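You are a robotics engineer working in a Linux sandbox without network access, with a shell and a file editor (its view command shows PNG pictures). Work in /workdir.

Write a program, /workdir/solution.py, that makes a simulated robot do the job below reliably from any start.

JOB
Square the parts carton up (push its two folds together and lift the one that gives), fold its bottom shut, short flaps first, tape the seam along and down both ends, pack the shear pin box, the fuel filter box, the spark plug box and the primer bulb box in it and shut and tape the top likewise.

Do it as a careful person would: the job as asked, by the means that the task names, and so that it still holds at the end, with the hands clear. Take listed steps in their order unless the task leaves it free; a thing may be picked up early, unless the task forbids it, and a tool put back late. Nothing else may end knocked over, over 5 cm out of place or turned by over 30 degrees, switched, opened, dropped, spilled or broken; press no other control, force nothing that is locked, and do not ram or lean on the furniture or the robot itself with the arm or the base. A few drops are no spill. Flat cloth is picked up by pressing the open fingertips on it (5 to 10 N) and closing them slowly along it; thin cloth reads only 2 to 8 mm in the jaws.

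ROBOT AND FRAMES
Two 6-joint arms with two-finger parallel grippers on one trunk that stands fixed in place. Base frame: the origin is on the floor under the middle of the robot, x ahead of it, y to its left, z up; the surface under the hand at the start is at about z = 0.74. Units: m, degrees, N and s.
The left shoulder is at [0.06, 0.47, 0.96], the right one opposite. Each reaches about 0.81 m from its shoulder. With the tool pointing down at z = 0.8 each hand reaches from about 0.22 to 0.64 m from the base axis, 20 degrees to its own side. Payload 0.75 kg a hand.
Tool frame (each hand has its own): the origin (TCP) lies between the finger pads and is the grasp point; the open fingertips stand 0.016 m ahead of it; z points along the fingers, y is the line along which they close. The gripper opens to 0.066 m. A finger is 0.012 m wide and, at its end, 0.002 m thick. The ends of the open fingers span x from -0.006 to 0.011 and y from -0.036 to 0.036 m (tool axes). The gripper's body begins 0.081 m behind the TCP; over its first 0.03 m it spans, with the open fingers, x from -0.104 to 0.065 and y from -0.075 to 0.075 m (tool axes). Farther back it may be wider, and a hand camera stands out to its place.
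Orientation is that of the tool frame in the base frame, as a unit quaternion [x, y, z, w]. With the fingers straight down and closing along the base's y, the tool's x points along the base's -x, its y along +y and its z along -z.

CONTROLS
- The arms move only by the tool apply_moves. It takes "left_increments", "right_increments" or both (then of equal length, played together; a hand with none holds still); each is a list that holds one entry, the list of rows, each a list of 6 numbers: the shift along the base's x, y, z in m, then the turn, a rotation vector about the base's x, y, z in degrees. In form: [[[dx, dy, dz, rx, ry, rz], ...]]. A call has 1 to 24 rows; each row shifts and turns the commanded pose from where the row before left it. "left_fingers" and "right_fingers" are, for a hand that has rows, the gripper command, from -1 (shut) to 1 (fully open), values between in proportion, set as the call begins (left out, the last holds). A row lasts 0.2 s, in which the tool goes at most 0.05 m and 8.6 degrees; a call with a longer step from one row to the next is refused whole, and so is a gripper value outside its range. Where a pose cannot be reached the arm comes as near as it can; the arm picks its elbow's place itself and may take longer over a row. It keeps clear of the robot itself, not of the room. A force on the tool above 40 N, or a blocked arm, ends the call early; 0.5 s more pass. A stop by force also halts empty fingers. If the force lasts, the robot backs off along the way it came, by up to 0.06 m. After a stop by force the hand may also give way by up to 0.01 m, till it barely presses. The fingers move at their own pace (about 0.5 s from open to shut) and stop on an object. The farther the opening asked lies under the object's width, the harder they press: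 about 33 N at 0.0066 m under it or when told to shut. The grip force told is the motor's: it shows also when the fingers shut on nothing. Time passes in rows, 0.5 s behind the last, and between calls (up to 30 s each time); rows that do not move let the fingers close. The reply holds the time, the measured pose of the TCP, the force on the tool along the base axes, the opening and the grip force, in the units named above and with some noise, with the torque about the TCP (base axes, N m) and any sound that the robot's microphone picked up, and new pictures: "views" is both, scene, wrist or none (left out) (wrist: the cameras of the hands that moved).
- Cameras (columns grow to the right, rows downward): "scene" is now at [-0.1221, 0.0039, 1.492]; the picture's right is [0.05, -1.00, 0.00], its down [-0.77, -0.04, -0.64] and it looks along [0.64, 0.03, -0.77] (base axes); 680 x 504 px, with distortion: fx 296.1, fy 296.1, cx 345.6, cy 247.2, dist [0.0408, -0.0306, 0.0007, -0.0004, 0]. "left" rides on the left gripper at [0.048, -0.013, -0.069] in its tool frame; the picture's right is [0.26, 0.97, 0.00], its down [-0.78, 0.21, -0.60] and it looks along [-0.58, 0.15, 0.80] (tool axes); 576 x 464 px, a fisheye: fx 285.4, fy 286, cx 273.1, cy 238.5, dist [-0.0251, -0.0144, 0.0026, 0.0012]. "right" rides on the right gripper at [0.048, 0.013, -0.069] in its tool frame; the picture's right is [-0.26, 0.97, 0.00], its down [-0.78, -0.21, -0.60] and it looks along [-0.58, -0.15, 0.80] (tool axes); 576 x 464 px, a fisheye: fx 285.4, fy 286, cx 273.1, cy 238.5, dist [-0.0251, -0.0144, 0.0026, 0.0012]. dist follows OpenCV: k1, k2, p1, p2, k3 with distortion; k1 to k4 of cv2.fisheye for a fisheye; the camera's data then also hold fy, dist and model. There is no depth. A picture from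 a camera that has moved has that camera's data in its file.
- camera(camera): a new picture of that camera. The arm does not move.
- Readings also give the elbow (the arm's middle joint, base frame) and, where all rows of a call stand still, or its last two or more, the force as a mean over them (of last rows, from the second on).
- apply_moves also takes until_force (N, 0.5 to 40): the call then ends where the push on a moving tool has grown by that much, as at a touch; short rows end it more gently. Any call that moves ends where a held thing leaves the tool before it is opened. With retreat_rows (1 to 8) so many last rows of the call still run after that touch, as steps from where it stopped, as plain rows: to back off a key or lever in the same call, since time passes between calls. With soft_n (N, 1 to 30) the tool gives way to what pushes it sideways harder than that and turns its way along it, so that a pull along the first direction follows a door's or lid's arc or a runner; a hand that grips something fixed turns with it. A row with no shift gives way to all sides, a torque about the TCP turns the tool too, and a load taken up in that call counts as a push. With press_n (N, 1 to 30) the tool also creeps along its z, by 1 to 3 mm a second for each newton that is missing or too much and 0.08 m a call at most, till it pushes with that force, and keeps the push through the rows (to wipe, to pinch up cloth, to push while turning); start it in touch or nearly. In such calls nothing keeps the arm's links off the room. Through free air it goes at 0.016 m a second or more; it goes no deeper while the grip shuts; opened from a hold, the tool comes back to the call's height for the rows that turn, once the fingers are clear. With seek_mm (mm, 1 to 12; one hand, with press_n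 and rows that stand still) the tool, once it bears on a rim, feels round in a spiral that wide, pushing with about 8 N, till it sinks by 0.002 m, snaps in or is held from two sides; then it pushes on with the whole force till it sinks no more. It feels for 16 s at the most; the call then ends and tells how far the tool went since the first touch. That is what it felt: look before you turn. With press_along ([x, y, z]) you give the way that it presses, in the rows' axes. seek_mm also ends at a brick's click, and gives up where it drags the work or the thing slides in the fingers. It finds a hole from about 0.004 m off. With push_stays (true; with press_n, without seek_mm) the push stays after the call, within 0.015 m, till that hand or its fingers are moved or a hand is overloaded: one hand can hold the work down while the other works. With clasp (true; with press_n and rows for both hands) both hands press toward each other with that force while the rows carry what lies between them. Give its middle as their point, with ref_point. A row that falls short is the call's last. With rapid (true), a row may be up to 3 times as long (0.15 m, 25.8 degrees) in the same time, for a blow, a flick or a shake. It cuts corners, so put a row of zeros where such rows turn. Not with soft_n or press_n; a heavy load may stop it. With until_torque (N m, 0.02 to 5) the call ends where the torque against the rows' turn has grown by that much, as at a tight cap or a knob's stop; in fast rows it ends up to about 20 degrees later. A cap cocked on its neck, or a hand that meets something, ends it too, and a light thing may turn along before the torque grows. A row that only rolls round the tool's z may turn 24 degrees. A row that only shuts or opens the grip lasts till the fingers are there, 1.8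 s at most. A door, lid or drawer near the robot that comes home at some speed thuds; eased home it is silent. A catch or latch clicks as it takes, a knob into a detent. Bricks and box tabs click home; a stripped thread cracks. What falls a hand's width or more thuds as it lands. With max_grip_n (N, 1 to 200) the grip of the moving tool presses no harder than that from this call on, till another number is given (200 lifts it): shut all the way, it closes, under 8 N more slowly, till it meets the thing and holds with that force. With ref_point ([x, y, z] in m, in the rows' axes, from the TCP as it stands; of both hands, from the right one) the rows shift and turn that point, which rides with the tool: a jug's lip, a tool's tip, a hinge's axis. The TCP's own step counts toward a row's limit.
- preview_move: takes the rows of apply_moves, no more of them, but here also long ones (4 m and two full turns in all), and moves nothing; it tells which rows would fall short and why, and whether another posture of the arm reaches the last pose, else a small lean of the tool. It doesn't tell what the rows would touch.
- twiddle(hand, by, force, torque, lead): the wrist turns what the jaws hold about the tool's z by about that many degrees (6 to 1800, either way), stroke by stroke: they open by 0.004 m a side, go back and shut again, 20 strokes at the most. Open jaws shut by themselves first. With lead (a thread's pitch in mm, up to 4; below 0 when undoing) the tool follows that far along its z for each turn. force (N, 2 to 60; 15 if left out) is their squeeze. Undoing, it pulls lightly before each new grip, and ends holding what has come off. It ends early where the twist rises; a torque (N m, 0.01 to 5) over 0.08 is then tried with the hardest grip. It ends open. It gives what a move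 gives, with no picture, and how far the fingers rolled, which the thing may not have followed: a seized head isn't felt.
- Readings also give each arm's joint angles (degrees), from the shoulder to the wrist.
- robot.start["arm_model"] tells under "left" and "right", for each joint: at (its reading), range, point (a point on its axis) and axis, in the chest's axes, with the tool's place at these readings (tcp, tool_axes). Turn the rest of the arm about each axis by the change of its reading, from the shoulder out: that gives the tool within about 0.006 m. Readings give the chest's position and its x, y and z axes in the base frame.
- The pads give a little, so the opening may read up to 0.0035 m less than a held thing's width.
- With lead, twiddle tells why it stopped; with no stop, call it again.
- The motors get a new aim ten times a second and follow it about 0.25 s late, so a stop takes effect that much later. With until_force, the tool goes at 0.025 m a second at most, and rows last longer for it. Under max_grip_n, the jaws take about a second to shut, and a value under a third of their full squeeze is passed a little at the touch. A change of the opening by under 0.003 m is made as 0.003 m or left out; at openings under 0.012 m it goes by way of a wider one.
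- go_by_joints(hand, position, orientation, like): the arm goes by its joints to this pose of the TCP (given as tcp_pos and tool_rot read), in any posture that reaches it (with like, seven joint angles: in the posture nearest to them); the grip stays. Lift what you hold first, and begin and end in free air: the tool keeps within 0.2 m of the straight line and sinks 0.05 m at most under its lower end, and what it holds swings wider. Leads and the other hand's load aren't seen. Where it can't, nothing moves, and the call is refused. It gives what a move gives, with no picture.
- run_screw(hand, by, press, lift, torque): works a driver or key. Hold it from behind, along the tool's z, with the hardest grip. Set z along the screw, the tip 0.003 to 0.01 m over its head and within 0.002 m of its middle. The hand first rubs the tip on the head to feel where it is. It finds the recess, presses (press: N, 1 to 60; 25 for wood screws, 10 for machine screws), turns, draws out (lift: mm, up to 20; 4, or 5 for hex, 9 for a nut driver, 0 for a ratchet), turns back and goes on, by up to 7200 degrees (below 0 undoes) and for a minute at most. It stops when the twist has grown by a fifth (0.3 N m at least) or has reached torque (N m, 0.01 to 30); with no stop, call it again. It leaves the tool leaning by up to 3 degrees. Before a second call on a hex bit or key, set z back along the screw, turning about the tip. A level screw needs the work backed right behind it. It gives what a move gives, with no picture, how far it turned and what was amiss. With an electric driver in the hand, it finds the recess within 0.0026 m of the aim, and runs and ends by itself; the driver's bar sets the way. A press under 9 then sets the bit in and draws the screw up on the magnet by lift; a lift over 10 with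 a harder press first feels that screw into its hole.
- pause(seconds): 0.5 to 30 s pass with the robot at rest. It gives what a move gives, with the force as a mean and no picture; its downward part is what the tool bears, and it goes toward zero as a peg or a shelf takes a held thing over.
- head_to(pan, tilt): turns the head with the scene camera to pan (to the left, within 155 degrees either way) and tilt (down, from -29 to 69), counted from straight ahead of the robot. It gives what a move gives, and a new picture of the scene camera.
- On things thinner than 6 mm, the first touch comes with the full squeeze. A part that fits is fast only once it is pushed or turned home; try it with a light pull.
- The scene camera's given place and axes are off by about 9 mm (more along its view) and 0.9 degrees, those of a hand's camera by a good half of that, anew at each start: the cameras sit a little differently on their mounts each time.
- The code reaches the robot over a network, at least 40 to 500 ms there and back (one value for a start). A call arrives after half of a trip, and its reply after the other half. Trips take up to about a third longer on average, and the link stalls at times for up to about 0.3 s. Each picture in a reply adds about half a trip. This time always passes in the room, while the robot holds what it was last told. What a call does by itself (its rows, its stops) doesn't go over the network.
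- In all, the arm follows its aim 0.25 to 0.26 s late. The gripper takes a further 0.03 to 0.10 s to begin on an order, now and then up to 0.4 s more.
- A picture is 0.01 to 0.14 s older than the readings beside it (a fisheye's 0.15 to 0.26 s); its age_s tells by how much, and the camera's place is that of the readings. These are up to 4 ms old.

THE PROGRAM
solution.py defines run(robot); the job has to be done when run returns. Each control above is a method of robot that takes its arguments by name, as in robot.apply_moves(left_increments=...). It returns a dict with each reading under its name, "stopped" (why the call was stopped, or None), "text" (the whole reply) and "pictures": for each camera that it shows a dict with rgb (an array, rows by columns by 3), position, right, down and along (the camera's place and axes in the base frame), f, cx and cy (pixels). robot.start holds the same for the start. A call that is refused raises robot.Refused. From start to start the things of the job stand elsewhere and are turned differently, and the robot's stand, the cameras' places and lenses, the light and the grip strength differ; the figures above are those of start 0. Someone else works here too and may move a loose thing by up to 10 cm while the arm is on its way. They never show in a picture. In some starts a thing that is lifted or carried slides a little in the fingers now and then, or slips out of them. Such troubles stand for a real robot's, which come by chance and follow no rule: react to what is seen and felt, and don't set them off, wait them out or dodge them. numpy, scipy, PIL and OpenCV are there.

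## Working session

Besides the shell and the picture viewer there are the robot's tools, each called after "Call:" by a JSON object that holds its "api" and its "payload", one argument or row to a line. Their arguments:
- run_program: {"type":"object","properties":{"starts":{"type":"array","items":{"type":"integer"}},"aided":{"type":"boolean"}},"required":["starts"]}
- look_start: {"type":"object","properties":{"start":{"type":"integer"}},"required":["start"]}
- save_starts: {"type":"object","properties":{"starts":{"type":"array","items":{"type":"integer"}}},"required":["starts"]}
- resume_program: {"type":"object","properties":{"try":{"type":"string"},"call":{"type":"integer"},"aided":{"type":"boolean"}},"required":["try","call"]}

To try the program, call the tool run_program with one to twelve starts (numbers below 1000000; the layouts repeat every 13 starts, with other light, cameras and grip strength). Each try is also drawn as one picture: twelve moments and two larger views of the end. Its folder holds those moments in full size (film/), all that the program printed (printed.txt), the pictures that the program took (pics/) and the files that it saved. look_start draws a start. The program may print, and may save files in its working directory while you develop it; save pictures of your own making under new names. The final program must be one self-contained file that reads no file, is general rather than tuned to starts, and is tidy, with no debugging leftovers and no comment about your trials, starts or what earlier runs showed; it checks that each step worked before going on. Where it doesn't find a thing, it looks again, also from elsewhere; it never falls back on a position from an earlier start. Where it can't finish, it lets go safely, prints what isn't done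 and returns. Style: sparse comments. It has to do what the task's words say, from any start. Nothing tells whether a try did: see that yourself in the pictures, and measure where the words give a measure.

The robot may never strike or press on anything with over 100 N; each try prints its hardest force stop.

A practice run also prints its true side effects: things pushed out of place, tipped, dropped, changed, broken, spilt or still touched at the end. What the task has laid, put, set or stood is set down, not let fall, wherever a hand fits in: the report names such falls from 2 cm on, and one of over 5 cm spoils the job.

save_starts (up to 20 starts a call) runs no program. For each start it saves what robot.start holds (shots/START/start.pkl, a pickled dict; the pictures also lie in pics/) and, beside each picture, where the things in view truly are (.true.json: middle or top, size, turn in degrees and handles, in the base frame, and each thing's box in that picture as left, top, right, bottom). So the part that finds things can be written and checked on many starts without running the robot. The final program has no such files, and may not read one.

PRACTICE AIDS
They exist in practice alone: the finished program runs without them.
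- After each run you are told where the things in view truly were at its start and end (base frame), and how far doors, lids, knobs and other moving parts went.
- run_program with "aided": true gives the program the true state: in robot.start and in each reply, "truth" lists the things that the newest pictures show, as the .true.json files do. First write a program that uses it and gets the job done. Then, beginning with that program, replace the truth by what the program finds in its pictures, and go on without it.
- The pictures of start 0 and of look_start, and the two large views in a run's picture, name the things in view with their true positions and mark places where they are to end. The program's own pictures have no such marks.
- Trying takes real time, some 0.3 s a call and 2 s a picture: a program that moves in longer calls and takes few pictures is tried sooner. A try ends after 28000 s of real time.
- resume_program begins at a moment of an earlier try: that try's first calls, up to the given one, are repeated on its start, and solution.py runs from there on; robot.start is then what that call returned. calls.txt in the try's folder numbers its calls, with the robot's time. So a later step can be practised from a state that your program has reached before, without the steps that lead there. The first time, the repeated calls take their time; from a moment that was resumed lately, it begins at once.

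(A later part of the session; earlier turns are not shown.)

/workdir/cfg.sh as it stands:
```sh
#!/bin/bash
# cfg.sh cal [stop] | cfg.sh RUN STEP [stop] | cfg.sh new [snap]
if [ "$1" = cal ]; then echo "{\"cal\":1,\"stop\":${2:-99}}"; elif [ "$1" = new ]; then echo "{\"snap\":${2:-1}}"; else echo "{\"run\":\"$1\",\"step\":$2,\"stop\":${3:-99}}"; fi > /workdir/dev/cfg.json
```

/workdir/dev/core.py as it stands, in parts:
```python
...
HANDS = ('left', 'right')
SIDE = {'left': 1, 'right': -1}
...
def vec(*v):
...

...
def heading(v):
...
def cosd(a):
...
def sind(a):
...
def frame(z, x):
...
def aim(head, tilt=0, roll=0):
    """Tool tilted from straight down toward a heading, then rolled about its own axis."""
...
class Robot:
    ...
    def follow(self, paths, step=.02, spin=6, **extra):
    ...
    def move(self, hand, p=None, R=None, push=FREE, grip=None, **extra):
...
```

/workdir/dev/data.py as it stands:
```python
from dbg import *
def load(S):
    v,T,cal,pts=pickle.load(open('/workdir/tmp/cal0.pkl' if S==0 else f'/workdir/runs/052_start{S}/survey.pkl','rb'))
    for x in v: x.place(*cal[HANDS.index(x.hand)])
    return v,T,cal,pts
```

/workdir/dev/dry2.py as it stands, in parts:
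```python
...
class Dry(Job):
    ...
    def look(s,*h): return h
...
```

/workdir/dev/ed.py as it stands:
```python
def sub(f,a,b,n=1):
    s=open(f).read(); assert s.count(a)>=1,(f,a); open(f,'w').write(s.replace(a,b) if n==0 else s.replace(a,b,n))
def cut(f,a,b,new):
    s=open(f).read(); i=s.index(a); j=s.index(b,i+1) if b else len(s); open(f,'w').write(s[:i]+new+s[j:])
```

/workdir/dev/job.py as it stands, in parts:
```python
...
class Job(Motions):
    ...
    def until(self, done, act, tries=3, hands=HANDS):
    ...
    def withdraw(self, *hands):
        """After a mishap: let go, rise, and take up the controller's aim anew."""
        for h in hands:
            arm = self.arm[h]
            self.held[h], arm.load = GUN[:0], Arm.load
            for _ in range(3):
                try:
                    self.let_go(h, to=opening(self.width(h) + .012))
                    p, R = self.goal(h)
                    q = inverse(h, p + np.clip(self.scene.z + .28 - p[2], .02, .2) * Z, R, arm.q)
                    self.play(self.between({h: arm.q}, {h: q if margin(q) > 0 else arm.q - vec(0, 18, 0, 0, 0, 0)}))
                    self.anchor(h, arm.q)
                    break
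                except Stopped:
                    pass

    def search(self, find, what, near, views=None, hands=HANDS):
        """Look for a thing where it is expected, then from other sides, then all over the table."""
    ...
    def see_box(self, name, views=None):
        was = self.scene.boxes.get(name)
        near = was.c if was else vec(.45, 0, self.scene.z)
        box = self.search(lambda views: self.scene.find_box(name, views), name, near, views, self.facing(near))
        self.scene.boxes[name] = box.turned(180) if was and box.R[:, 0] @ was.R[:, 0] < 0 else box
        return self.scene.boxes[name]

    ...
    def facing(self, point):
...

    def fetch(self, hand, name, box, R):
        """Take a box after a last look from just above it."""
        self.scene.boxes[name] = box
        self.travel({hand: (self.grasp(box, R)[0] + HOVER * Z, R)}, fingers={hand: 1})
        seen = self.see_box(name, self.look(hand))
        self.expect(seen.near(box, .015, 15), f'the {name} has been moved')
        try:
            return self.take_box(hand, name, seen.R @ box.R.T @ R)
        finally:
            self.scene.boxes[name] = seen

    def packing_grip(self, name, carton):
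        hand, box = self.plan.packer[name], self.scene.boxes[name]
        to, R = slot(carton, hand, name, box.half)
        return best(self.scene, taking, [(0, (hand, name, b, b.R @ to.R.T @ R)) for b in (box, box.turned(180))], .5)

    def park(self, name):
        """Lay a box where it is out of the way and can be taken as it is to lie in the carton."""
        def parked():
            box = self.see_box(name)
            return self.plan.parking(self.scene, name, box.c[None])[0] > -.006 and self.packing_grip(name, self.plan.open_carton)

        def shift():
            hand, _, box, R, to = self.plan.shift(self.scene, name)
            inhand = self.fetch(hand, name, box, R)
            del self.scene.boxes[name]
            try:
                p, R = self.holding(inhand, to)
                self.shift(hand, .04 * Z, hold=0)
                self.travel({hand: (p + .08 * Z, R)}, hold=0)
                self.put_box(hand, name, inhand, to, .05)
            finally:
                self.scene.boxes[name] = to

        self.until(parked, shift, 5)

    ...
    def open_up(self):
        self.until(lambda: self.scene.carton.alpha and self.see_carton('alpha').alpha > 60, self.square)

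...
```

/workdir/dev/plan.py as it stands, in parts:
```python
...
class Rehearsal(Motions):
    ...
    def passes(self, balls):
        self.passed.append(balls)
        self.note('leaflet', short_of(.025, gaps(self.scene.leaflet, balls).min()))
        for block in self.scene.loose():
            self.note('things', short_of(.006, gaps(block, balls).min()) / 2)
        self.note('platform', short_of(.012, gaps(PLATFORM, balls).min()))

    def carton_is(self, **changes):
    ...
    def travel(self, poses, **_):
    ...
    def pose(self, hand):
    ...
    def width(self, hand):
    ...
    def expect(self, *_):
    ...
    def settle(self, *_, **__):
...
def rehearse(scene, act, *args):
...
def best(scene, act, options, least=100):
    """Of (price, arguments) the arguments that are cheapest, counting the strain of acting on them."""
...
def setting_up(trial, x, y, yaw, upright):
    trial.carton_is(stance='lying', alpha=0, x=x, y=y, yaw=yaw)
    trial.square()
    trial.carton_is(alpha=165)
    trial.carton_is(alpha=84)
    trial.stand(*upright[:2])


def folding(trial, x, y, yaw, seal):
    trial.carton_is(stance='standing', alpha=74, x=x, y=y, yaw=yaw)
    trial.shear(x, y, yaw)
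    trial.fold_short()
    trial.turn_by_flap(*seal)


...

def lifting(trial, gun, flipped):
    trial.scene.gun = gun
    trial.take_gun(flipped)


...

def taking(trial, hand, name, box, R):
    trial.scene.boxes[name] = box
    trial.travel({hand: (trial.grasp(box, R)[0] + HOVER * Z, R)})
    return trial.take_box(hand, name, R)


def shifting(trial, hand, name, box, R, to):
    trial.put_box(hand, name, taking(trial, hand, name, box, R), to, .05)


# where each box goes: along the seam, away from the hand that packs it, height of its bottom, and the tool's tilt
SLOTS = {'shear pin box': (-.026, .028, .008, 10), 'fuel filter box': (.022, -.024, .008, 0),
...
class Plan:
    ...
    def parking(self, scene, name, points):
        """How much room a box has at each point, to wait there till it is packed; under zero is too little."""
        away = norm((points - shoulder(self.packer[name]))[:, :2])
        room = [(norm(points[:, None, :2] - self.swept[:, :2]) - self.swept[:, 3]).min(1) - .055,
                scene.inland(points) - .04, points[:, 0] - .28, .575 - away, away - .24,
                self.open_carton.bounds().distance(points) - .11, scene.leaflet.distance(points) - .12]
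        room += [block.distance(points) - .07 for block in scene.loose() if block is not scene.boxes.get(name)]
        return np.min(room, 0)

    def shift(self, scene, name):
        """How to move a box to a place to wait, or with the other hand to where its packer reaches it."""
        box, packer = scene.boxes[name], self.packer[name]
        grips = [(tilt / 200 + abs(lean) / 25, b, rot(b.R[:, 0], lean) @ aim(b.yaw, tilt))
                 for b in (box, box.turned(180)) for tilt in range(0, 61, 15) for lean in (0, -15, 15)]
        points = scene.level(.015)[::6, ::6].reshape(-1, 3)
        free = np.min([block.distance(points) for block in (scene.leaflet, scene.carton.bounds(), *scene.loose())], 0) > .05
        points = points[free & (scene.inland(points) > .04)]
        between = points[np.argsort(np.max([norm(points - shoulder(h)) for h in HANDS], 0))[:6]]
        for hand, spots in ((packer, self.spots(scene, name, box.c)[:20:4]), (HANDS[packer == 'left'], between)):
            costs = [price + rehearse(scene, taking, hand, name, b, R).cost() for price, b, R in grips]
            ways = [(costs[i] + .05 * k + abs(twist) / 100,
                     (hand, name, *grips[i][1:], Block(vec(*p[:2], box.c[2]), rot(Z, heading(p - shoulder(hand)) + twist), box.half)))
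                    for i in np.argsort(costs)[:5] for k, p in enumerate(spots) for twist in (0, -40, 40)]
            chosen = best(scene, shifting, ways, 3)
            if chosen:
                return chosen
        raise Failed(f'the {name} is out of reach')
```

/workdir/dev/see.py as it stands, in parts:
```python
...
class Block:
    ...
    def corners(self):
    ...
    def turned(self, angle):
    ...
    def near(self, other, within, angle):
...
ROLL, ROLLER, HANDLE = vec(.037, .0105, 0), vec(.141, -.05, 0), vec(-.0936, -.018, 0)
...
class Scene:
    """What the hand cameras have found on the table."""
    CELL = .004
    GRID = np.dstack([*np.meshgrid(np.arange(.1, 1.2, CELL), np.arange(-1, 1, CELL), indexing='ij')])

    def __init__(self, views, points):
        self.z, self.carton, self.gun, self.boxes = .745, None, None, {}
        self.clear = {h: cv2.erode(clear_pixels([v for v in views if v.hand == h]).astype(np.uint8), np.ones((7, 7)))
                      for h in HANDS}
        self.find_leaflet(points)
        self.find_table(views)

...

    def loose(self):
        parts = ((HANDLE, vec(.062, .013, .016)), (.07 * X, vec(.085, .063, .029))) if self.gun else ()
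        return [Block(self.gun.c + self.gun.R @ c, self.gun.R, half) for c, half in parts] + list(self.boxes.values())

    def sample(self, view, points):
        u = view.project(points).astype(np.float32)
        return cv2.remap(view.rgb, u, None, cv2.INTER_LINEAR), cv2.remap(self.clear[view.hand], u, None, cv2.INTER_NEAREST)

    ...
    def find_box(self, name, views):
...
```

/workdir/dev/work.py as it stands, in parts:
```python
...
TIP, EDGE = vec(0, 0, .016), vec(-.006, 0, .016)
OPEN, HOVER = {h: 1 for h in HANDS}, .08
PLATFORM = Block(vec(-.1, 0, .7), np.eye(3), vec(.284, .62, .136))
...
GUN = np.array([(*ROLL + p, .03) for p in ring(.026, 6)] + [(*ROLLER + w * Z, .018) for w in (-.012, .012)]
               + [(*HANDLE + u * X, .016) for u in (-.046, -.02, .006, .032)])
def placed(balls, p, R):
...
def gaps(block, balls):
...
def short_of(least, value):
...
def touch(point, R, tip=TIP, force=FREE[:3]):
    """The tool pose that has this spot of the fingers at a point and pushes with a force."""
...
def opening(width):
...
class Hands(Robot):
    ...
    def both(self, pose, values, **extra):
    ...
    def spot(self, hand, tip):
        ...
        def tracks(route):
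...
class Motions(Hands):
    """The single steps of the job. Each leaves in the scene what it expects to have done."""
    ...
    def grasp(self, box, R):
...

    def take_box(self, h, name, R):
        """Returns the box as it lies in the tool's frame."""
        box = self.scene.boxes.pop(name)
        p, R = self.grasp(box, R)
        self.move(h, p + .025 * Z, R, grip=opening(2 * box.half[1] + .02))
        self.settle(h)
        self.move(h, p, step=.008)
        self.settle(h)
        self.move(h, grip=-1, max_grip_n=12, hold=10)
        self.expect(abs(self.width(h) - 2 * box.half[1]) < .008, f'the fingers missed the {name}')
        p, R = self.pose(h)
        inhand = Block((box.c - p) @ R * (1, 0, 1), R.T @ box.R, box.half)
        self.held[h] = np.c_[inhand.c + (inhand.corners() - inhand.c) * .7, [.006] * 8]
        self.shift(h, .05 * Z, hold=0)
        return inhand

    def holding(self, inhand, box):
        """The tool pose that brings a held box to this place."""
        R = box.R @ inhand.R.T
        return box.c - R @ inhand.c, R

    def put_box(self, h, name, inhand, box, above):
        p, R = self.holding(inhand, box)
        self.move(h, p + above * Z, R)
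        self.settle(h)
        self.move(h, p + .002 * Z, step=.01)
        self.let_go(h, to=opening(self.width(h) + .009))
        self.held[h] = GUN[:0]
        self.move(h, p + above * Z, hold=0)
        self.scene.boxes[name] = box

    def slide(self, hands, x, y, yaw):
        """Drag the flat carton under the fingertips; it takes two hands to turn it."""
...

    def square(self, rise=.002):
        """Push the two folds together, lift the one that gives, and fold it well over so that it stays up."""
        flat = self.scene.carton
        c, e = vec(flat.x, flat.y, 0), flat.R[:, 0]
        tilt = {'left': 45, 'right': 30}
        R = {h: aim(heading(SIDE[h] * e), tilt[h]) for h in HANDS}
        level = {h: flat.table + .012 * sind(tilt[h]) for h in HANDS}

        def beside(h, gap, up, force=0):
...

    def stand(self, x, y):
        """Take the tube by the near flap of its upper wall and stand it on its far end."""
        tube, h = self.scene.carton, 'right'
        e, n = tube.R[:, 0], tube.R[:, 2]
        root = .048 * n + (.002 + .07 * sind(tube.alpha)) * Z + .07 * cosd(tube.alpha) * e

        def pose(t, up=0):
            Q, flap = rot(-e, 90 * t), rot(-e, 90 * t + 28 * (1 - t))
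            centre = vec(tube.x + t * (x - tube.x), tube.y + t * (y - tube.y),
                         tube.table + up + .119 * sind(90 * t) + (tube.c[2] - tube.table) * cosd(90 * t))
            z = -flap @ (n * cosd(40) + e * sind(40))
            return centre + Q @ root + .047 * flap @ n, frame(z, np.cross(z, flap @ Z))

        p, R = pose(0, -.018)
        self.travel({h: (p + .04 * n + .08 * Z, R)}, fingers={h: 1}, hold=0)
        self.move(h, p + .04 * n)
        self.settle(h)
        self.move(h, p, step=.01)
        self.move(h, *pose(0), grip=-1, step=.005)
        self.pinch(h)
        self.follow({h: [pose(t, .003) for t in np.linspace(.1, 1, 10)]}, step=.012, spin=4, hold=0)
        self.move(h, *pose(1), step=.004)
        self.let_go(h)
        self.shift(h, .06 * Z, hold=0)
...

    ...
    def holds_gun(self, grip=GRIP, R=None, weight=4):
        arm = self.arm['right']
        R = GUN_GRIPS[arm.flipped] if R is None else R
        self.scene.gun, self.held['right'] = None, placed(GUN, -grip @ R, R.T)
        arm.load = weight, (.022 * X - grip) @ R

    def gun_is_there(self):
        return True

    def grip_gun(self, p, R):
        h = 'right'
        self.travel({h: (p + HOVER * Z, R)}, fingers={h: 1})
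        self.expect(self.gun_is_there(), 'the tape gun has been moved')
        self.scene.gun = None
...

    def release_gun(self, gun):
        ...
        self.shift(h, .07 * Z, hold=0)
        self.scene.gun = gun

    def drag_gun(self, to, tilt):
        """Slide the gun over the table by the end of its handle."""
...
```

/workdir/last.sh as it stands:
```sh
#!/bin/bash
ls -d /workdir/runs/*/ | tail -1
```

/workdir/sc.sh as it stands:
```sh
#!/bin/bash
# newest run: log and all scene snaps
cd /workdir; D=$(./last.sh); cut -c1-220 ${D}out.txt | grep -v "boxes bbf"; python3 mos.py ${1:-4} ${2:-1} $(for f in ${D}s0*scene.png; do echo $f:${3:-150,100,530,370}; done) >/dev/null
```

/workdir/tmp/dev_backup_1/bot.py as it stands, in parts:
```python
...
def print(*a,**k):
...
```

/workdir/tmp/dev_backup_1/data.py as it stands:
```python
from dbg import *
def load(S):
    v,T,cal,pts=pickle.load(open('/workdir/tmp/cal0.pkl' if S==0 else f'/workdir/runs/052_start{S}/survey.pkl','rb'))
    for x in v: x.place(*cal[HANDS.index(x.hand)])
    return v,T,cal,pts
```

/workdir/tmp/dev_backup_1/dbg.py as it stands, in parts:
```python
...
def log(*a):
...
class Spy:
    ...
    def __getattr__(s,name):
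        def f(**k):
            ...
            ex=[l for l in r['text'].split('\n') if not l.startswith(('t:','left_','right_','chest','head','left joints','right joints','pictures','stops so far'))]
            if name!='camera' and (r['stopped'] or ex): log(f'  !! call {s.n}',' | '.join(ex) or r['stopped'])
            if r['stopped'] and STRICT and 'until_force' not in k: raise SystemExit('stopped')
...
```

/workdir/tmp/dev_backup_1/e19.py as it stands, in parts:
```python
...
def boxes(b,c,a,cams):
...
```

Call:
{"api": "resume_program", "payload": {
  "try": "009_start0",
  "call": 46,
  "aided": true
}}

```text
start 0: the program ran to its end; ended at 421 s after 190 calls; force stops 2, the hardest at 45 N; side effects: none; picture: runs/054_start0/film.png
truly, at the start (base frame, m): shear pin box middle [0.334, -0.263, 0.752], turned -90.0 degrees; parts carton inside top [0.304, 0.028, 0.813], turned -89.0 degrees; fuel filter box middle [0.548, 0.179, 0.758], turned 134.0 degrees; spark plug box middle [0.325, 0.206, 0.753], turned 172.0 degrees; primer bulb box middle [0.612, -0.16, 0.756], turned -104.0 degrees; parts carton back wall middle [0.348, -0.111, 0.751], turned to 178.0 degrees (shut 90.0, open 0.0); parts carton back bottom flap middle [0.264, -0.112, 0.751], turned to 0.0 degrees (shut 90.0, open 0.0); parts carton back top flap middle [0.431, -0.11, 0.751], turned to 0.0 degrees (shut 90.0, open 0.0); parts carton left wall middle [0.346, 0.059, 0.748], turned to 2.0 degrees (shut 90.0, open 0.0); parts carton left bottom flap middle [0.266, 0.058, 0.748], turned to 0.0 degrees (shut 90.0, open 0.0); parts carton front bottom flap middle [0.262, 0.028, 0.742], turned to 0.0 degrees (shut 90.0, open 0.0); parts carton front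 top flap middle [0.43, 0.03, 0.742], turned to 0.0 degrees (shut 90.0, open 0.0); parts carton left top flap middle [0.426, 0.06, 0.748], turned to 0.0 degrees (shut 90.0, open 0.0); red tape gun middle [0.445, -0.406, 0.769], turned 10.0 degrees
truly, at the end (base frame, m): parts carton middle [0.344, 0.2, 0.742], turned -88.0 degrees; shear pin box middle [0.391, -0.63, 0.752], turned 155.0 degrees; parts carton inside top [0.302, 0.198, 0.813], turned -88.0 degrees; fuel filter box middle [0.552, 0.255, 0.758], turned 156.0 degrees; spark plug box middle [0.336, 0.363, 0.753], turned -25.0 degrees; primer bulb box middle [0.561, -0.245, 0.756], turned -156.0 degrees; parts carton back wall middle [0.346, 0.116, 0.858], turned to 126.5 degrees (shut 90.0, open 0.0); parts carton back bottom flap middle [0.263, 0.114, 0.858], turned to 0.0 degrees (shut 90.0, open 0.0); parts carton left bottom flap middle [0.262, 0.257, 0.801], turned to 0.0 degrees (shut 90.0, open 0.0); parts carton right wall middle [0.348, 0.056, 0.799], turned to 53.5 degrees (shut 90.0, open 0.0); parts carton right bottom flap middle [0.268, 0.054, 0.799], turned to -0.0 degrees (shut 90.0, open 0.0); parts carton left wall middle [0.342, 0.259, 0.801], turned to 53.5 degrees (shut 90.0, open 0.0); parts carton back top flap middle [0.43, 0.119, 0.858], turned to 0.0 degrees (shut 90.0, open 0.0); parts carton right top flap middle [0.428, 0.059, 0.799], turned to -0.0 degrees (shut 90.0, open 0.0); parts carton left top flap middle [0.422, 0.262, 0.801], turned to 0.0 degrees (shut 90.0, open 0.0); parts carton front bottom flap middle [0.26, 0.197, 0.742], turned to 0.2 degrees (shut 90.0, open 0.0)
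truly, parts that move: parts carton back wall turns from 90 (shut) to 0 (open) degrees: 178 at the start, 82.3 to 178 on the way, 126.5 at the end; parts carton back bottom flap turns from 90 (shut) to 0 (open) degrees: 0 at the start, 0 to 0 on the way, 0 at the end; parts carton back top flap turns from 90 (shut) to 0 (open) degrees: 0 at the start, 0 to 0 on the way, 0 at the end; parts carton left wall turns from 90 (shut) to 0 (open) degrees: 2 at the start, 2 to 97.7 on the way, 53.5 at the end; parts carton left bottom flap turns from 90 (shut) to 0 (open) degrees: 0 at the start, 0 to 0 on the way, 0 at the end; parts carton front bottom flap turns from 90 (shut) to 0 (open) degrees: 0 at the start, 0 to 0.2 on the way, 0.2 at the end; parts carton front top flap turns from 90 (shut) to 0 (open) degrees: 0 at the start, 0 to 0 on the way, 0 at the end; parts carton left top flap turns from 90 (shut) to 0 (open) degrees: 0 at the start, 0 to 0 on the way, 0 at the end
```

```bash
cd /workdir; ./sc.sh
```

```text
ck1 call 47 t=82 done 
   flat (0.354,-0.046,-90) fold (0.390,0.000,-90) seal (0.398,-0.138,0)  pack (0.385,0.000,0) rrll rest [ 2 -6] {'table': 1.3}
   > trying again: the fingers missed the shear pin box
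ck2 call 87 t=153 done laying the shear pin box aside
ck3 call 114 t=196 done laying the fuel filter box aside
ck4 call 139 t=244 done laying the spark plug box aside
ck5 call 166 t=289 done laying the primer bulb box aside
ck6 call 182 t=313 done laying the tape gun ready
   [186] fit lyi (356,-46,-89.0) a0 s0 l0 r0 d(1,-1,0.5) q0.96 | bw=178 lw=2 rw=2
ck7 call 187 t=320 done drawing the flat carton up
   [211] fit lyi (353,152,-89.0) a53 s0 l0 r0 d(-1,118,0.0) q0.97 | bw=126 lw=54 rw=54
  !! call 213 stopped in row 6 (left hand): the force on the tool passed its limit at 40 N (the readings are from after the stop); the commanded pose is now the measured one
   > trying again: stopped in row 6 (left hand): the force on the tool passed its limit at 40 N (the readings are from after the stop); the commanded pose is now the measured one
   [223] fit lyi (353,152,-88.7) a55 s0 l0 r0 d(0,0,0.2) q0.97 | bw=126 lw=54 rw=54
  !! call 225 stopped in row 6 (left hand): the force on the tool passed its limit at 45 N (the readings are from after the stop); the commanded pose is now the measured one
   > trying again: stopped in row 6 (left hand): the force on the tool passed its limit at 45 N (the readings are from after the stop); the commanded pose is now the measured one
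   [235] fit lyi (353,153,-88.8) a56 s0 l0 r0 d(-0,1,-0.1) q0.96 | bw=126 lw=54 rw=54
FAILED squaring the carton | stopped in row 6 (left hand): the force on the tool passed its limit at 45 N (the readings are from after the stop); the commanded pose is now the measured one | expect:144 < until:35 < open_
[236] at l [ 266  297 1025] e[-1  1 -2] F[ 0  1 -3] w66 | r [ 314  -10 1027] e[-1  1  0] F[-1 -2 -2] w66
```

```bash
cd /workdir; ls runs | tail -3; cat dev/e6.py | head -60; sed -n 186,212p runs/054_start0/calls.txt
```

```text
052_start9
053_start0
054_start0
from dbg import *
import dbg
dbg.SHOWN[:]=[]
EDGE=vec(-.006,0,.016)
def at(tip,R,pt=EDGE): return tip-R@pt,R
def square(b,c,e):
    hd=heading(e); RL,RR=aim(hd,45),aim(hd+180,30)
    A=c-.17*e; l=A+Z*(.012*sind(45)+.0025); r=c+.17*e+Z*(.012*sind(30)+.002); B=A+.2*e+Z*.004
    two=lambda gap,up:{'left':[at(l-gap*e+Z*up,RL)],'right':[at(r+gap*e+Z*up,RR)]}
    b.swing({h:inverse(h,*p[0]) for h,p in two(.02,.08).items()},fingers={h:1 for h in HANDS})
    b.follow(two(.012,.005)); b.settle(*HANDS); b.follow(two(.004,0),step=.005,hold=0); b.follow(two(-.011,0),step=.005); brief(b,'push')
    arc=lambda a,rho: at(B+rho*(cosd(a)*e+sind(a)*Z),RR)
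    for aa in ((5,10,15,20),(25,30,40),(50,60,70,80,90,95)):
        b.follow({'right':[arc(a,.128) for a in aa]},step=.005); brief(b,f'a{aa[-1]}'); snap(b,f'a{aa[-1]}')
    b.follow({'left':[at(l-.03*e+Z*.02,RL),at(l-.17*e+Z*.09,RL)]},hold=0)
    b.follow({'right':[arc(a,.128) for a in range(100,166,5)]},step=.007); brief(b,'over'); snap(b,'over')
    b.follow({'right':[arc(a,.128+(165-a)*.0002) for a in range(160,85,-5)]},step=.01); b.shift('right',e*.04+Z*.02)
TIP=vec(0,0,.016)
def stand(b,h,c,n,al,to):
    s=SIDE[h]; k=np.cross(Z,-n)   # turning about k lifts n
    def pose(t,bend,depth=.047,drop=0,up=0):
        Q=rot(k,90*t); m=c+(to-c)*t; m[2]=TABLE+.119*sind(90*t)+.074*cosd(90*t)+up
        B=Q@rot(k,bend); z=B@(-n*cosd(40)-s*k*sind(40)); y=B@Z
        R=frame(z,np.cross(y,z)*s)
        return m+Q@(n*.048+Z*.072-k*.07*cosd(al))+B@n*depth-Z*drop,R
    p,R=pose(0,28,drop=.018); log(p,inverse(h,p,R))
    jgo(b,h,p+n*.035+Z*.1,R,fingers={h:1}); b.move(h,p+n*.04); b.settle(h); b.move(h,p,step=.01); show(b,'at',[h])
    b.move(h,*pose(0,28),grip=-1,step=.005,hold=4); brief(b,'pinch',[h]); ctruth(b,'pinch')
    for ts in ((.1,.2,.3),(.4,.5,.6),(.7,.8,.9,1)):
        b.follow({h:[pose(t,28*(1-t),up=.003) for t in ts]},step=.012,spin=4); brief(b,'t',[h]); 
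    b.move(h,*pose(1,0),step=.004); b.move(h,grip=.3,hold=4); b.shift(h,Z*.06)

def shorts(b,c,a,rim,end=150):
    """a points to the right hand's end"""
    out={'left':-a,'right':a}; R={h:aim(heading(-out[h]),18,SIDE[h]*90) for h in HANDS}
    def pose(h,ang,r=.04,off=0):
        d=-out[h]*sind(ang)+Z*cosd(ang); nrm=out[h]*cosd(ang)+Z*sind(ang)
        p=vec(c[0],c[1],rim-.004)+out[h]*.102+d*r+nrm*(.003+off)
        y=R[h][:,1]; return at(p,R[h],vec(0,.034*np.sign(y@-out[h]),.016))
    b.swing({h:inverse(h,*pose(h,0,.1,.02)) for h in HANDS},fingers={h:1 for h in HANDS})
    b.follow({h:[pose(h,0,.045,.015)] for h in HANDS}); b.settle(*HANDS); show(b,'pre'); snap(b,'pre')
    for aa in ((0,15,30,45),(60,75),(90,100),(110,120),(135,end)):
        b.follow({h:[pose(h,x) for x in aa] for h in HANDS},step=.006); brief(b,f's{aa[-1]}'); ctruth(b,f's{aa[-1]}')
    b.follow({h:[pose(h,x) for x in (135,120,105,90)]+[pose(h,75,.04,.01)] for h in HANDS},step=.008); ctruth(b,'back')
    b.follow({h:[(b.goal(h)[0]+Z*.08+out[h]*.03,R[h])] for h in HANDS}); ctruth(b,'clear')
186 318.7 s camera
187 320.1 s pause
188 320.2 s camera
189 323.9 s apply_moves
190 325.8 s apply_moves
191 327.2 s apply_moves
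192 328.6 s apply_moves
193 330.7 s apply_moves
194 332.4 s apply_moves
195 333.9 s apply_moves
196 335.3 s apply_moves
197 336.8 s apply_moves
198 338.8 s apply_moves
199 344.3 s apply_moves
200 349.7 s apply_moves
201 352.4 s apply_moves
202 355.2 s apply_moves
203 360.7 s apply_moves
204 362.5 s apply_moves
205 368.0 s apply_moves
206 369.9 s apply_moves
207 371.1 s apply_moves
208 375.2 s apply_moves
209 376.3 s pause
210 376.5 s camera
211 376.7 s camera
212 381.9 s apply_moves
```

```bash
cd /workdir
cd dev; python3 - <<'EOF'
from ed import *
cut('work.py','    def square(self','    def stand(self','''    def square(self, rise=.002, end=108):
        """Push the two folds together and lift the one that gives, with the left hand as a stop."""
        tube = self.scene.carton
        c, e, fold = vec(tube.x, tube.y, 0), tube.R[:, 0], .1 + .07 * cosd(tube.alpha)
        hinge = c + (.2 - fold) * e
        tilt = {'left': 45, 'right': 30}
        level = {h: tube.table + .012 * sind(tilt[h]) for h in HANDS}

        def beside(h, gap, up, force=0, lean=0):
            point = c - SIDE[h] * (fold + gap) * e + (level[h] + up) * Z
            return touch(point, aim(heading(SIDE[h] * e), tilt[h] + lean), EDGE, -force * Z)

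        def arc(angle, radius=.128):
            point = hinge + (tube.table + .004) * Z + radius * (cosd(angle) * e + sind(angle) * Z)
            return touch(point, aim(heading(-e), tilt['right']), EDGE)

        self.travel({h: beside(h, .022, .07) for h in HANDS}, fingers=OPEN, hold=0)
        self.both(lambda h, up: beside(h, .022, up), [.008])
        self.settle(*HANDS)
        self.both(lambda h, force: beside(h, .022, -.002, force), [0, 5], step=.005, hold=3)
        level = {h: self.spot(h, EDGE)[2] for h in HANDS}
        felt = np.mean([level[h] - .012 * sind(tilt[h]) for h in HANDS])
        self.scene.z = np.clip(felt, tube.table - .004, tube.table + .005)
        self.both(lambda h, up: beside(h, .014, up), [.006, rise])
        self.settle(*HANDS, within=.0008)
        self.both(lambda h, gap: beside(h, gap, rise), [.004, -.011 if tube.alpha < 8 else 0], step=.005)
        angles = np.r_[max(tube.alpha - 15, 5):end:5, end]
        self.follow({'right': [arc(a) for a in angles[angles < 60]]}, step=.005, hold=0)
        self.move('left', *beside('left', -.005, rise + .003, 0, 13), hold=0)
        self.follow({'right': [arc(a) for a in angles[angles >= 60]]}, step=.005)
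        x, y = (hinge + (.07 * cosd(end) - .1) * e)[:2]
        self.carton_is(table=self.scene.z, x=x, y=y, alpha=end)
        self.follow({'right': [arc(a) for a in (95, 80, 65, 50)] + [arc(42, .16), arc(48, .22)]}, step=.01, hold=0)
        self.follow({'left': [beside('left', .015, .012, 0, 13), beside('left', .04, .1)]}, hold=0)
        x, y = (hinge + (.07 * cosd(62) - .1) * e)[:2]
        self.carton_is(x=x, y=y, alpha=62)

''')
sub('plan.py','''    trial.carton_is(alpha=165)
    trial.carton_is(alpha=84)
''','')
sub('plan.py',"stance='standing', alpha=74,","stance='standing', alpha=52,")
cut('work.py','    def take_box(self','        p, R = self.pose(h)\n        inhand','''    def box_below(self, h, name):
        return self.scene.boxes[name]

    def take_box(self, h, name, box, R):
        """Returns the box as it lies in the tool's frame."""
        self.scene.boxes[name] = box
        p = self.grasp(box, R)[0]
        self.travel({h: (p + HOVER * Z, R)}, fingers={h: 1}, hold=0)
        with self.touching(name):
            self.move(h, p + .035 * Z)
        seen = self.box_below(h, name)
        self.expect(seen.near(box, .015, 15), f'the {name} has been moved')
        box, (p, R) = seen, self.grasp(seen, seen.R @ box.R.T @ R)
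        with self.touching(name):
            self.move(h, p + .025 * Z, R, grip=opening(2 * box.half[1] + .02))
            self.settle(h)
            self.move(h, p, step=.008)
            self.settle(h)
            self.move(h, grip=-1, max_grip_n=12, hold=10)
        self.expect(abs(self.width(h) - 2 * box.half[1]) < .008, f'the fingers missed the {name}')
''')
EOF
python3 - <<'EOF'
from ed import *
# simpler: things in hand or being touched are named in scene.aside and are no obstacles
cut('work.py','    def take_box(self','    def holding(','''    def take_box(self, h, name, box, R):
        """Returns the box as it lies in the tool's frame."""
        self.scene.boxes[name] = box
        p = self.grasp(box, R)[0]
        self.travel({h: (p + HOVER * Z, R)}, fingers={h: 1}, hold=0)
        self.scene.handled = name
        self.move(h, p + .035 * Z)
        seen = self.box_below(h, name)
        self.expect(seen.near(box, .015, 15), f'the {name} has been moved')
        p, R = self.grasp(seen, seen.R @ box.R.T @ R)
        self.move(h, p + .025 * Z, R, grip=opening(2 * seen.half[1] + .02))
        self.settle(h)
        self.move(h, p, step=.008)
        self.settle(h)
        self.move(h, grip=-1, max_grip_n=12, hold=10)
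        self.expect(abs(self.width(h) - 2 * seen.half[1]) < .008, f'the fingers missed the {name}')
        p, R = self.pose(h)
        inhand = Block((seen.c - p) @ R * (1, 0, 1), R.T @ seen.R, seen.half)
        self.held[h] = np.c_[inhand.c + (inhand.corners() - inhand.c) * .7, [.006] * 8]
        self.shift(h, .06 * Z, hold=0)
        return inhand

''')
sub('work.py',"        self.scene.boxes[name] = box\n\n    def slide","        self.scene.boxes[name], self.scene.handled = box, None\n\n    def slide")
sub('see.py',"self.z, self.carton, self.gun, self.boxes = .745, None, None, {}","self.z, self.boxes = .745, {}")
sub('see.py',"    CELL = .004\n","    carton = gun = handled = None\n    CELL = .004\n")
cut('see.py',"    def loose(self):","    def sample(",'''    def loose(self, but=None):
        """The gun and the boxes, without the one that is being handled."""
        things = [(name, box) for name, box in self.boxes.items()]
        if self.gun:
            things += [('tape gun', Block(self.gun.c + self.gun.R @ c, self.gun.R, half))
                       for c, half in ((HANDLE, vec(.062, .013, .016)), (.07 * X, vec(.085, .063, .029)))]
        return [block for name, block in things if name not in (self.handled, but)]

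''')
sub('plan.py',"for block in scene.loose() if block is not scene.boxes.get(name)]","for block in scene.loose(name)]")
sub('work.py',"self.scene.gun, self.held['right'] = None, placed(GUN, -grip @ R, R.T)","self.held['right'] = placed(GUN, -grip @ R, R.T)")
cut('work.py',"        self.travel({h: (p + HOVER * Z, R)}, fingers={h: 1})\n        self.expect(self.gun_is","        self.move(h, p, step=.01)",'''        self.travel({h: (p + HOVER * Z, R)}, fingers={h: 1}, hold=0)
        self.scene.handled = 'tape gun'
        self.move(h, p + .035 * Z)
        self.expect(self.gun_is_there(), 'the tape gun has been moved')
        self.settle(h)
''')
sub('work.py',"        self.scene.gun = gun\n\n    def drag_gun","        self.scene.gun, self.scene.handled = gun, None\n\n    def drag_gun")
cut('plan.py',"def taking(","# where each box goes",'''def shifting(trial, hand, name, box, R, to):
    trial.put_box(hand, name, trial.take_box(hand, name, box, R), to, .05)


''')
sub('plan.py',"rehearse(scene, taking, hand","rehearse(scene, Motions.take_box, hand")
sub('plan.py',"def lifting(trial, gun, flipped):\n    trial.scene.gun = gun","def lifting(trial, gun, flipped):\n    trial.scene.gun, trial.scene.handled = gun, None")
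cut('job.py',"    def fetch(self","    def packing_grip",'''    def box_below(self, hand, name):
        return self.see_box(name, self.look(hand))

''')
sub('job.py',"best(self.scene, taking,","best(self.scene, Motions.take_box,")
cut('job.py',"            inhand = self.fetch(hand, name, box, R)\n            del","        self.until(parked",'''            inhand = self.take_box(hand, name, box, R)
            p, R = self.holding(inhand, to)
            self.travel({hand: (p + HOVER * Z, R)}, hold=0)
            self.put_box(hand, name, inhand, to, .05)

''')
sub('job.py',"        inhand = self.fetch(hand, name, box, R)\n        del self.scene.boxes[name]\n","        inhand = self.take_box(hand, name, box, R)\n")
sub('job.py',"                except Stopped:\n                    pass\n","                except Stopped:\n                    pass\n        self.scene.handled = None\n")
sub('job.py',".alpha > 60, self.square",".alpha > 45, self.square")
# a look from above must not lead into a search with the hand down among the things
sub('job.py',"        return self.see_box(name, self.look(hand))\n","""        was, seen = self.scene.boxes[name], self.scene.find_box(name, self.look(hand))
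        self.expect(seen, f'the {name} has been moved')
        self.scene.boxes[name] = seen.turned(180 * (seen.R[:, 0] @ was.R[:, 0] < 0))
        return self.scene.boxes[name]
""")
sub('job.py',"""        box = self.search(lambda views: self.scene.find_box(name, views), name, near, views, self.facing(near))
        self.scene.boxes[name] = box.turned(180) if was and box.R[:, 0] @ was.R[:, 0] < 0 else box
""","""        self.scene.boxes[name] = self.search(lambda views: self.scene.find_box(name, views), name, near, views, self.facing(near))
""")
sub('dry2.py',"    def gun_is_there","    def box_below(s,h,name): return s.scene.boxes[name]\n    def gun_is_there")
EOF
NEW=1 python3 dry2.py 0; cd ..; ./cfg.sh 054 7; grep ck7 runs/054_start0/out.txt
```

```text
layout 0
   flat (0.420,0.010,-82) fold (0.390,0.000,-90) seal (0.398,-0.138,0)  pack (0.385,0.000,0) rrll rest [ 2 -6] {'table': 1.9}
      right shear pin box to [ 0.31 -0.3 ] 35
      left fuel filter box to [0.56 0.26] -22
      left spark plug box to [0.32 0.39] -16
      right primer bulb box to [ 0.39 -0.63] -26
      drag 0
      slide ('left', 'right') [  0.42   0.01 -82.  ]
   > trying again: the right hand does not reach [ 0.362 -0.005  0.962]
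   > trying again: the right hand does not reach [ 0.362 -0.005  0.962]
   > trying again: the right hand does not reach [ 0.362 -0.005  0.962]
FAILED standing the carton up | the right hand does not reach [ 0.362 -0.005  0.962] | expect:23 < until:35 < stand_up:179 < <module>:49
   31s 105 plays
ck7 call 187 t=320 done drawing the flat carton up
```

```bash
cd /workdir/dev; cat > t12.py <<'EOF'
from data import *
from plan import *
sc=pickle.load(open('../tmp/scene0.pkl','rb')); sc.boxes={}; sc.gun=None
class R2(Rehearsal):
    def play(s,tracks,*a,**k):
        super().play(tracks)
        if V: print({h[0]:np.round(t[-1][:6]).astype(int).tolist() for h,t in tracks.items()},{k:round(float(v),1) for k,v in s.strain.items() if v>.1})
for x,y,yaw,V in ((.354,-.046,-90,1),(.39,-.03,-90,0),(.42,-.03,-90,0),(.39,.03,-90,0),(.39,-.08,-90,0),(.39,-.03,-82,0),(.39,-.03,-98,0)):
    t=R2(sc)
    try: setting_up(t,x,y,yaw,(.39,0))
    except Failed as e: print(e)
    print(x,y,yaw,{k:round(float(v),1) for k,v in t.strain.items() if v>.1})
EOF
python3 t12.py
```

```text
{'l': [30, 22, 123, 79, 39, -128], 'r': [22, 14, 128, 50, 37, -108]} {}
{'l': [30, 33, 123, 92, 38, -144], 'r': [22, 25, 128, 64, 31, -125]} {}
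{'l': [30, 35, 122, 94, 38, -146], 'r': [22, 27, 128, 66, 30, -128]} {}
{'l': [31, 35, 121, 94, 38, -145], 'r': [23, 27, 127, 66, 30, -126]} {}
{'l': [34, 36, 118, 94, 36, -142], 'r': [27, 28, 125, 66, 29, -122]} {}
{'r': [35, 15, 117, 42, 38, -86]} {}
{'l': [29, 41, 121, 107, 51, -159]} {'table': 1.9}
{'r': [47, 24, 97, 32, 40, -64]} {'table': 1.9}
{'r': [24, 2, 121, 37, 50, -88]} {'table': 1.9}
{'l': [27, 16, 125, 73, 41, -122]} {'table': 1.9}
{'r': [84, 8, 130, -115, 42, 68]} {'table': 1.9}
{'r': [84, 22, 132, -128, 51, 87]} {'platform': 1.6, 'table': 1.9}
{'r': [77, 23, 130, -136, 48, 89]} {'platform': 1.6, 'table': 1.9}
{'r': [77, 19, 130, -134, 45, 86]} {'platform': 1.6, 'table': 1.9}
{'r': [77, 19, 130, -134, 45, 86]} {'platform': 1.6, 'table': 1.9}
{'r': [38, 32, 72, 38, 55, -68]} {'platform': 1.6, 'table': 1.9, 'wrist': 1.5}
{'r': [38, 32, 72, 38, 55, -69]} {'platform': 1.6, 'table': 1.9, 'wrist': 1.5}
{'r': [38, 32, 72, 38, 55, -69]} {'platform': 1.6, 'table': 1.9, 'wrist': 1.5}
{'r': [38, 30, 65, 35, 63, -62]} {'platform': 1.6, 'table': 1.9, 'wrist': 1.5}
0.354 -0.046 -90 {'platform': 1.6, 'table': 1.9, 'wrist': 1.5}
0.39 -0.03 -90 {'platform': 1.1, 'table': 1.9, 'wrist': 1.7}
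0.42 -0.03 -90 {'platform': 0.2, 'table': 1.9, 'wrist': 1.8}
0.39 0.03 -90 {'platform': 1.1, 'table': 1.9, 'wrist': 0.6}
the right hand does not reach [ 0.36  -0.059  0.984]
0.39 -0.08 -90 {'platform': 1.1, 'table': 1.9}
0.39 -0.03 -82 {'platform': 0.9, 'table': 1.9, 'wrist': 1.6}
0.39 -0.03 -98 {'platform': 1.1, 'table': 1.9}
```

```bash
cd /workdir/dev; python3 - <<'EOF'
from ed import *
sub('work.py',"rise=.002, end=108","rise=.002, end=104")
sub('work.py',"rise + .003, 0, 13)","rise + .003, 0, 9)")
sub('work.py',".012, 0, 13)",".012, 0, 9)")
sub('work.py',"cosd(62)","cosd(60)"); sub('work.py',"alpha=62","alpha=60")
sub('work.py',"def stand(self, x, y):","def stand(self, x, y, bend=28, slant=40):")
sub('work.py',"90 * t + 28 * (1 - t))","90 * t + bend * (1 - t))")
sub('work.py',"(n * cosd(40) + e * sind(40))","(n * cosd(slant) + e * sind(slant))")
EOF
cat > t12.py <<'EOF'
from data import *
from plan import *
sc=pickle.load(open('../tmp/scene0.pkl','rb')); sc.boxes={}; sc.gun=None
class R2(Rehearsal):
    q5=99
    def play(s,tracks,*a,**k):
        super().play(tracks); s.q5=min(s.q5,np.array(tracks['right'])[:,4].min())
for bend,slant in product((28,40,50),(20,30,40,50,60)):
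    o=''
    for x,y,yaw in ((.354,-.01,-90),(.39,0,-90),(.42,0,-90),(.39,.06,-90),(.39,-.06,-90),(.39,0,-82),(.39,0,-98)):
        t=R2(sc); t.carton_is(x=x,y=y,yaw=yaw,alpha=58)
        try: t.stand(.39,0,bend,slant); o+=f" | {t.q5:3.0f} {''.join(k[0]+str(round(v,1)) for k,v in t.strain.items() if v>.15):10s}"
        except Failed as e: o+=' | fail          '
    print(bend,slant,o)
EOF
python3 t12.py
```

```text
28 20  |  37 p1.5       |  36 p1.0       |  34 p0.4       |  39 p1.0       |  32 p1.0       |  27 p0.6s0.6   |  45 p1.3      
28 30  |  23 p1.7       |  21 p0.9       |  20 p0.3       |  25 p0.9       |  18 p0.9       |  12 p0.9w0.8   |  30 p1.3      
28 40  |   9 p1.8w1.7   |   8 p1.3w2.2   |   5 p0.4w2.4   |  10 p1.3w0.8   | -63 p1.3l0.3w0.4 | fail           |  15 p1.3      
28 50  | fail           | fail           | fail           | fail           | fail           | fail           | -47 p1.8      
28 60  | fail           | fail           | fail           | fail           | fail           | fail           | fail          
40 20  |  36            |  35            |  32            |  39            |  31            |  25 s0.6       |  43           
40 30  |  22            |  20            |  18            |  24            |  16            |  12 w0.9       |  29           
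40 40  |   8 p0.2w1.7   |   6 w2.2       |   4 w2.2       |  10 w0.6       | -63            | fail           |  14           
40 50  | fail           | fail           | fail           | fail           | fail           | fail           | -47           
40 60  | fail           | fail           | fail           | fail           | fail           | fail           | fail          
50 20  |  32            |  30            |  28            |  35            |  26            |  21 s0.6       |  39           
50 30  |  20            |  18            |  16            |  22            |  14 w0.2       |   9 w1.2       |  27           
50 40  |   7 w2.2       | fail           | fail           |   8 w0.4       | fail           | fail           |  13           
50 50  | fail           | fail           | fail           | fail           | fail           | fail           | fail          
50 60  | fail           | fail           | fail           | fail           | fail           | fail           | fail          
```

```bash
cd /workdir/dev; python3 - <<'EOF'
from ed import *
sub('work.py',"bend=28, slant=40","bend=40, slant=25")
sub('work.py',"p, R = pose(0, -.018)","p, R = pose(0, -.024)")
EOF
NEW=1 python3 dry2.py 0; cd ..; ./cfg.sh 054 7
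```

```text
layout 0
   flat (0.354,-0.046,-90) fold (0.390,0.000,-90) seal (0.398,-0.138,0)  pack (0.385,0.000,0) rrll rest [ 2 -6] {'platform': 0.5, 'table': 1.3}
      right shear pin box to [ 0.39 -0.63] -26
      left fuel filter box to [0.56 0.25] -24
      left spark plug box to [0.42 0.33] -22
      right primer bulb box to [ 0.56 -0.25] 24
      drag 0
   > [] 0.0040000000000004025
   > [] 0.0040000000000004025
      drag 0
   14s 273 plays
```

Call:
{"api": "resume_program", "payload": {
  "try": "054_start0",
  "call": 187,
  "aided": true
}}

```text
start 0: the program ran to its end; ended at 430 s after 67 calls; force stops 0; side effects: none; picture: runs/055_start0/film.png
truly, at the start (base frame, m): shear pin box middle [0.334, -0.263, 0.752], turned -90.0 degrees; parts carton inside top [0.304, 0.028, 0.813], turned -89.0 degrees; fuel filter box middle [0.548, 0.179, 0.758], turned 134.0 degrees; spark plug box middle [0.325, 0.206, 0.753], turned 172.0 degrees; primer bulb box middle [0.612, -0.16, 0.756], turned -104.0 degrees; parts carton back wall middle [0.348, -0.111, 0.751], turned to 178.0 degrees (shut 90.0, open 0.0); parts carton back bottom flap middle [0.264, -0.112, 0.751], turned to 0.0 degrees (shut 90.0, open 0.0); parts carton back top flap middle [0.431, -0.11, 0.751], turned to 0.0 degrees (shut 90.0, open 0.0); parts carton left wall middle [0.346, 0.059, 0.748], turned to 2.0 degrees (shut 90.0, open 0.0); parts carton left bottom flap middle [0.266, 0.058, 0.748], turned to 0.0 degrees (shut 90.0, open 0.0); parts carton front bottom flap middle [0.262, 0.028, 0.742], turned to 0.0 degrees (shut 90.0, open 0.0); parts carton front top flap middle [0.43, 0.03, 0.742], turned to 0.0 degrees (shut 90.0, open 0.0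); parts carton left top flap middle [0.426, 0.06, 0.748], turned to 0.0 degrees (shut 90.0, open 0.0); red tape gun middle [0.445, -0.406, 0.769], turned 10.0 degrees
truly, at the end (base frame, m): parts carton middle [0.353, 0.029, 0.742], turned -88.0 degrees; shear pin box middle [0.391, -0.63, 0.752], turned 155.0 degrees; parts carton inside top [0.311, 0.027, 0.813], turned -88.0 degrees; fuel filter box middle [0.552, 0.255, 0.758], turned 156.0 degrees; spark plug box middle [0.329, 0.364, 0.753], turned -22.0 degrees; primer bulb box middle [0.561, -0.245, 0.756], turned -156.0 degrees; parts carton back bottom flap middle [0.273, -0.071, 0.847], turned to -0.1 degrees (shut 90.0, open 0.0); parts carton back wall middle [0.357, -0.068, 0.847], turned to 133.5 degrees (shut 90.0, open 0.0); parts carton right bottom flap middle [0.279, -0.124, 0.793], turned to -0.0 degrees (shut 90.0, open 0.0); parts carton back top flap middle [0.441, -0.064, 0.847], turned to 0.0 degrees (shut 90.0, open 0.0); parts carton left bottom flap middle [0.271, 0.079, 0.796], turned to 0.0 degrees (shut 90.0, open 0.0); parts carton left wall middle [0.351, 0.082, 0.796], turned to 46.5 degrees (shut 90.0, open 0.0); parts carton right top flap middle [0.439, -0.118, 0.793], turned to -0.0 degrees (shut 90.0, open 0.0); parts carton front bottom flap middle [0.27, 0.025, 0.742], turned to 0.2 degrees (shut 90.0, open 0.0); parts carton left top flap middle [0.431, 0.085, 0.796], turned to 0.0 degrees (shut 90.0, open 0.0)
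truly, parts that move: parts carton back wall turns from 90 (shut) to 0 (open) degrees: 178 at the start, 75.9 to 178 on the way, 133.5 at the end; parts carton back bottom flap turns from 90 (shut) to 0 (open) degrees: 0 at the start, -0.1 to 0 on the way, -0.1 at the end; parts carton back top flap turns from 90 (shut) to 0 (open) degrees: 0 at the start, 0 to 0 on the way, 0 at the end; parts carton left wall turns from 90 (shut) to 0 (open) degrees: 2 at the start, 2 to 104.1 on the way, 46.5 at the end; parts carton left bottom flap turns from 90 (shut) to 0 (open) degrees: 0 at the start, 0 to 0 on the way, 0 at the end; parts carton front bottom flap turns from 90 (shut) to 0 (open) degrees: 0 at the start, 0 to 0.2 on the way, 0.2 at the end; parts carton front top flap turns from 90 (shut) to 0 (open) degrees: 0 at the start, 0 to 0 on the way, 0 at the end; parts carton left top flap turns from 90 (shut) to 0 (open) degrees: 0 at the start, 0 to 0 on the way, 0 at the end
```

```bash
cd /workdir; ./sc.sh
```

```text
   [209] fit lyi (356,-23,-89.1) a48 s0 l0 r0 d(1,-11,-0.1) q0.96 | bw=132 lw=48 rw=48
ck8 call 210 t=372 done squaring the carton
  !! call 213 right hand out of reach, approached as far as the arm can: row 4 (row 4: the arm would meet the robot's body; short by 0.008 m and 0.0 degrees)
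  !! call 214 right hand out of reach, approached as far as the arm can: row 1 (row 1: the arm would meet the robot's body; short by 0.014 m and 1.0 degrees)
  !! call 215 right hand out of reach, approached as far as the arm can: row 1 (row 1: the arm would meet the robot's body; short by 0.013 m and 1.0 degrees)
  !! call 216 right hand out of reach, approached as far as the arm can: row 1 (row 1: the arm would meet the robot's body; short by 0.013 m and 1.0 degrees)
  !! call 217 right hand out of reach, approached as far as the arm can: row 1 (row 1: the arm would meet the robot's body; short by 0.012 m and 1.0 degrees)
   > trying again: the fingers missed the flap
  !! call 227 right hand out of reach, approached as far as the arm can: row 4 (row 4: the arm would meet the robot's body; short by 0.009 m and 0.0 degrees)
  !! call 228 right hand out of reach, approached as far as the arm can: row 1 (row 1: the arm would meet the robot's body; short by 0.012 m and 1.0 degrees)
  !! call 229 right hand out of reach, approached as far as the arm can: row 1 (row 1: the arm would meet the robot's body; short by 0.011 m and 1.0 degrees)
  !! call 230 right hand out of reach, approached as far as the arm can: row 1 (row 1: the arm would meet the robot's body; short by 0.01 m and 1.0 degrees)
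  !! call 231 right hand out of reach, approached as far as the arm can: row 1 (row 1: the arm would meet the robot's body; short by 0.013 m and 1.0 degrees)
   > trying again: the fingers missed the flap
  !! call 241 right hand out of reach, approached as far as the arm can: row 4 (row 4: the arm would meet the robot's body; short by 0.009 m and 0.0 degrees)
  !! call 242 right hand out of reach, approached as far as the arm can: row 1 (row 1: the arm would meet the robot's body; short by 0.012 m and 1.0 degrees)
  !! call 243 right hand out of reach, approached as far as the arm can: row 1 (row 1: the arm would meet the robot's body; short by 0.01 m and 1.0 degrees)
  !! call 244 right hand out of reach, approached as far as the arm can: row 1 (row 1: the arm would meet the robot's body; short by 0.011 m and 1.0 degrees)
  !! call 245 right hand out of reach, approached as far as the arm can: row 1 (row 1: the arm would meet the robot's body; short by 0.011 m and 1.0 degrees)
   > trying again: the fingers missed the flap
FAILED standing the carton up | the fingers missed the flap | expect:144 < until:35 < stand_up:179 < go:41 < run:21
[254] at l [ 298  147 1092] e[-1  1  1] F[-4  3 -3] w66 | r [ 271  -74 1025] e[-2 -3  1] F[-2 -6 -1] w12
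```

```bash
cd /workdir/dev; python3 - <<'EOF'
from ed import *
cut('work.py',"        x, y = (hinge + (.07 * cosd(end) - .1) * e)[:2]","    def stand(",'''        self.follow({'left': [beside('left', .03, .02, 0, 9), beside('left', .15, .1)]}, hold=0)
        self.follow({'right': [arc(a, .128 - .0007 * (a - end)) for a in range(end, 146, 4)]}, step=.007)
        for alpha in (140, 82):
            x, y = (hinge + (.07 * cosd(alpha) - .1) * e)[:2]
            self.carton_is(table=self.scene.z, x=x, y=y, alpha=alpha)
        self.follow({'right': [arc(a, .115 + .0004 * (140 - a)) for a in range(140, 69, -10)] + [arc(68, .2)]},
                    step=.012, hold=0)

''')
sub('job.py',".alpha > 45, self.square",".alpha > 65, self.square")
sub('plan.py',"stance='standing', alpha=52,","stance='standing', alpha=70,")
sub('plan.py',"short_of(.012, gaps(PLATFORM, balls).min())","short_of(.02, gaps(PLATFORM, balls).min())")
sub('dbg.py',"log(f'  !! call {s.n}',' | '.join(ex) or r['stopped'])","log(f'  !! call {s.n}',(' | '.join(ex) or r['stopped']).replace('out of reach, approached as far as the arm can','OOR').replace('(the readings are from after the stop); the commanded pose is now the measured one','')[:150])")
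EOF
```

```text
(no output)
```

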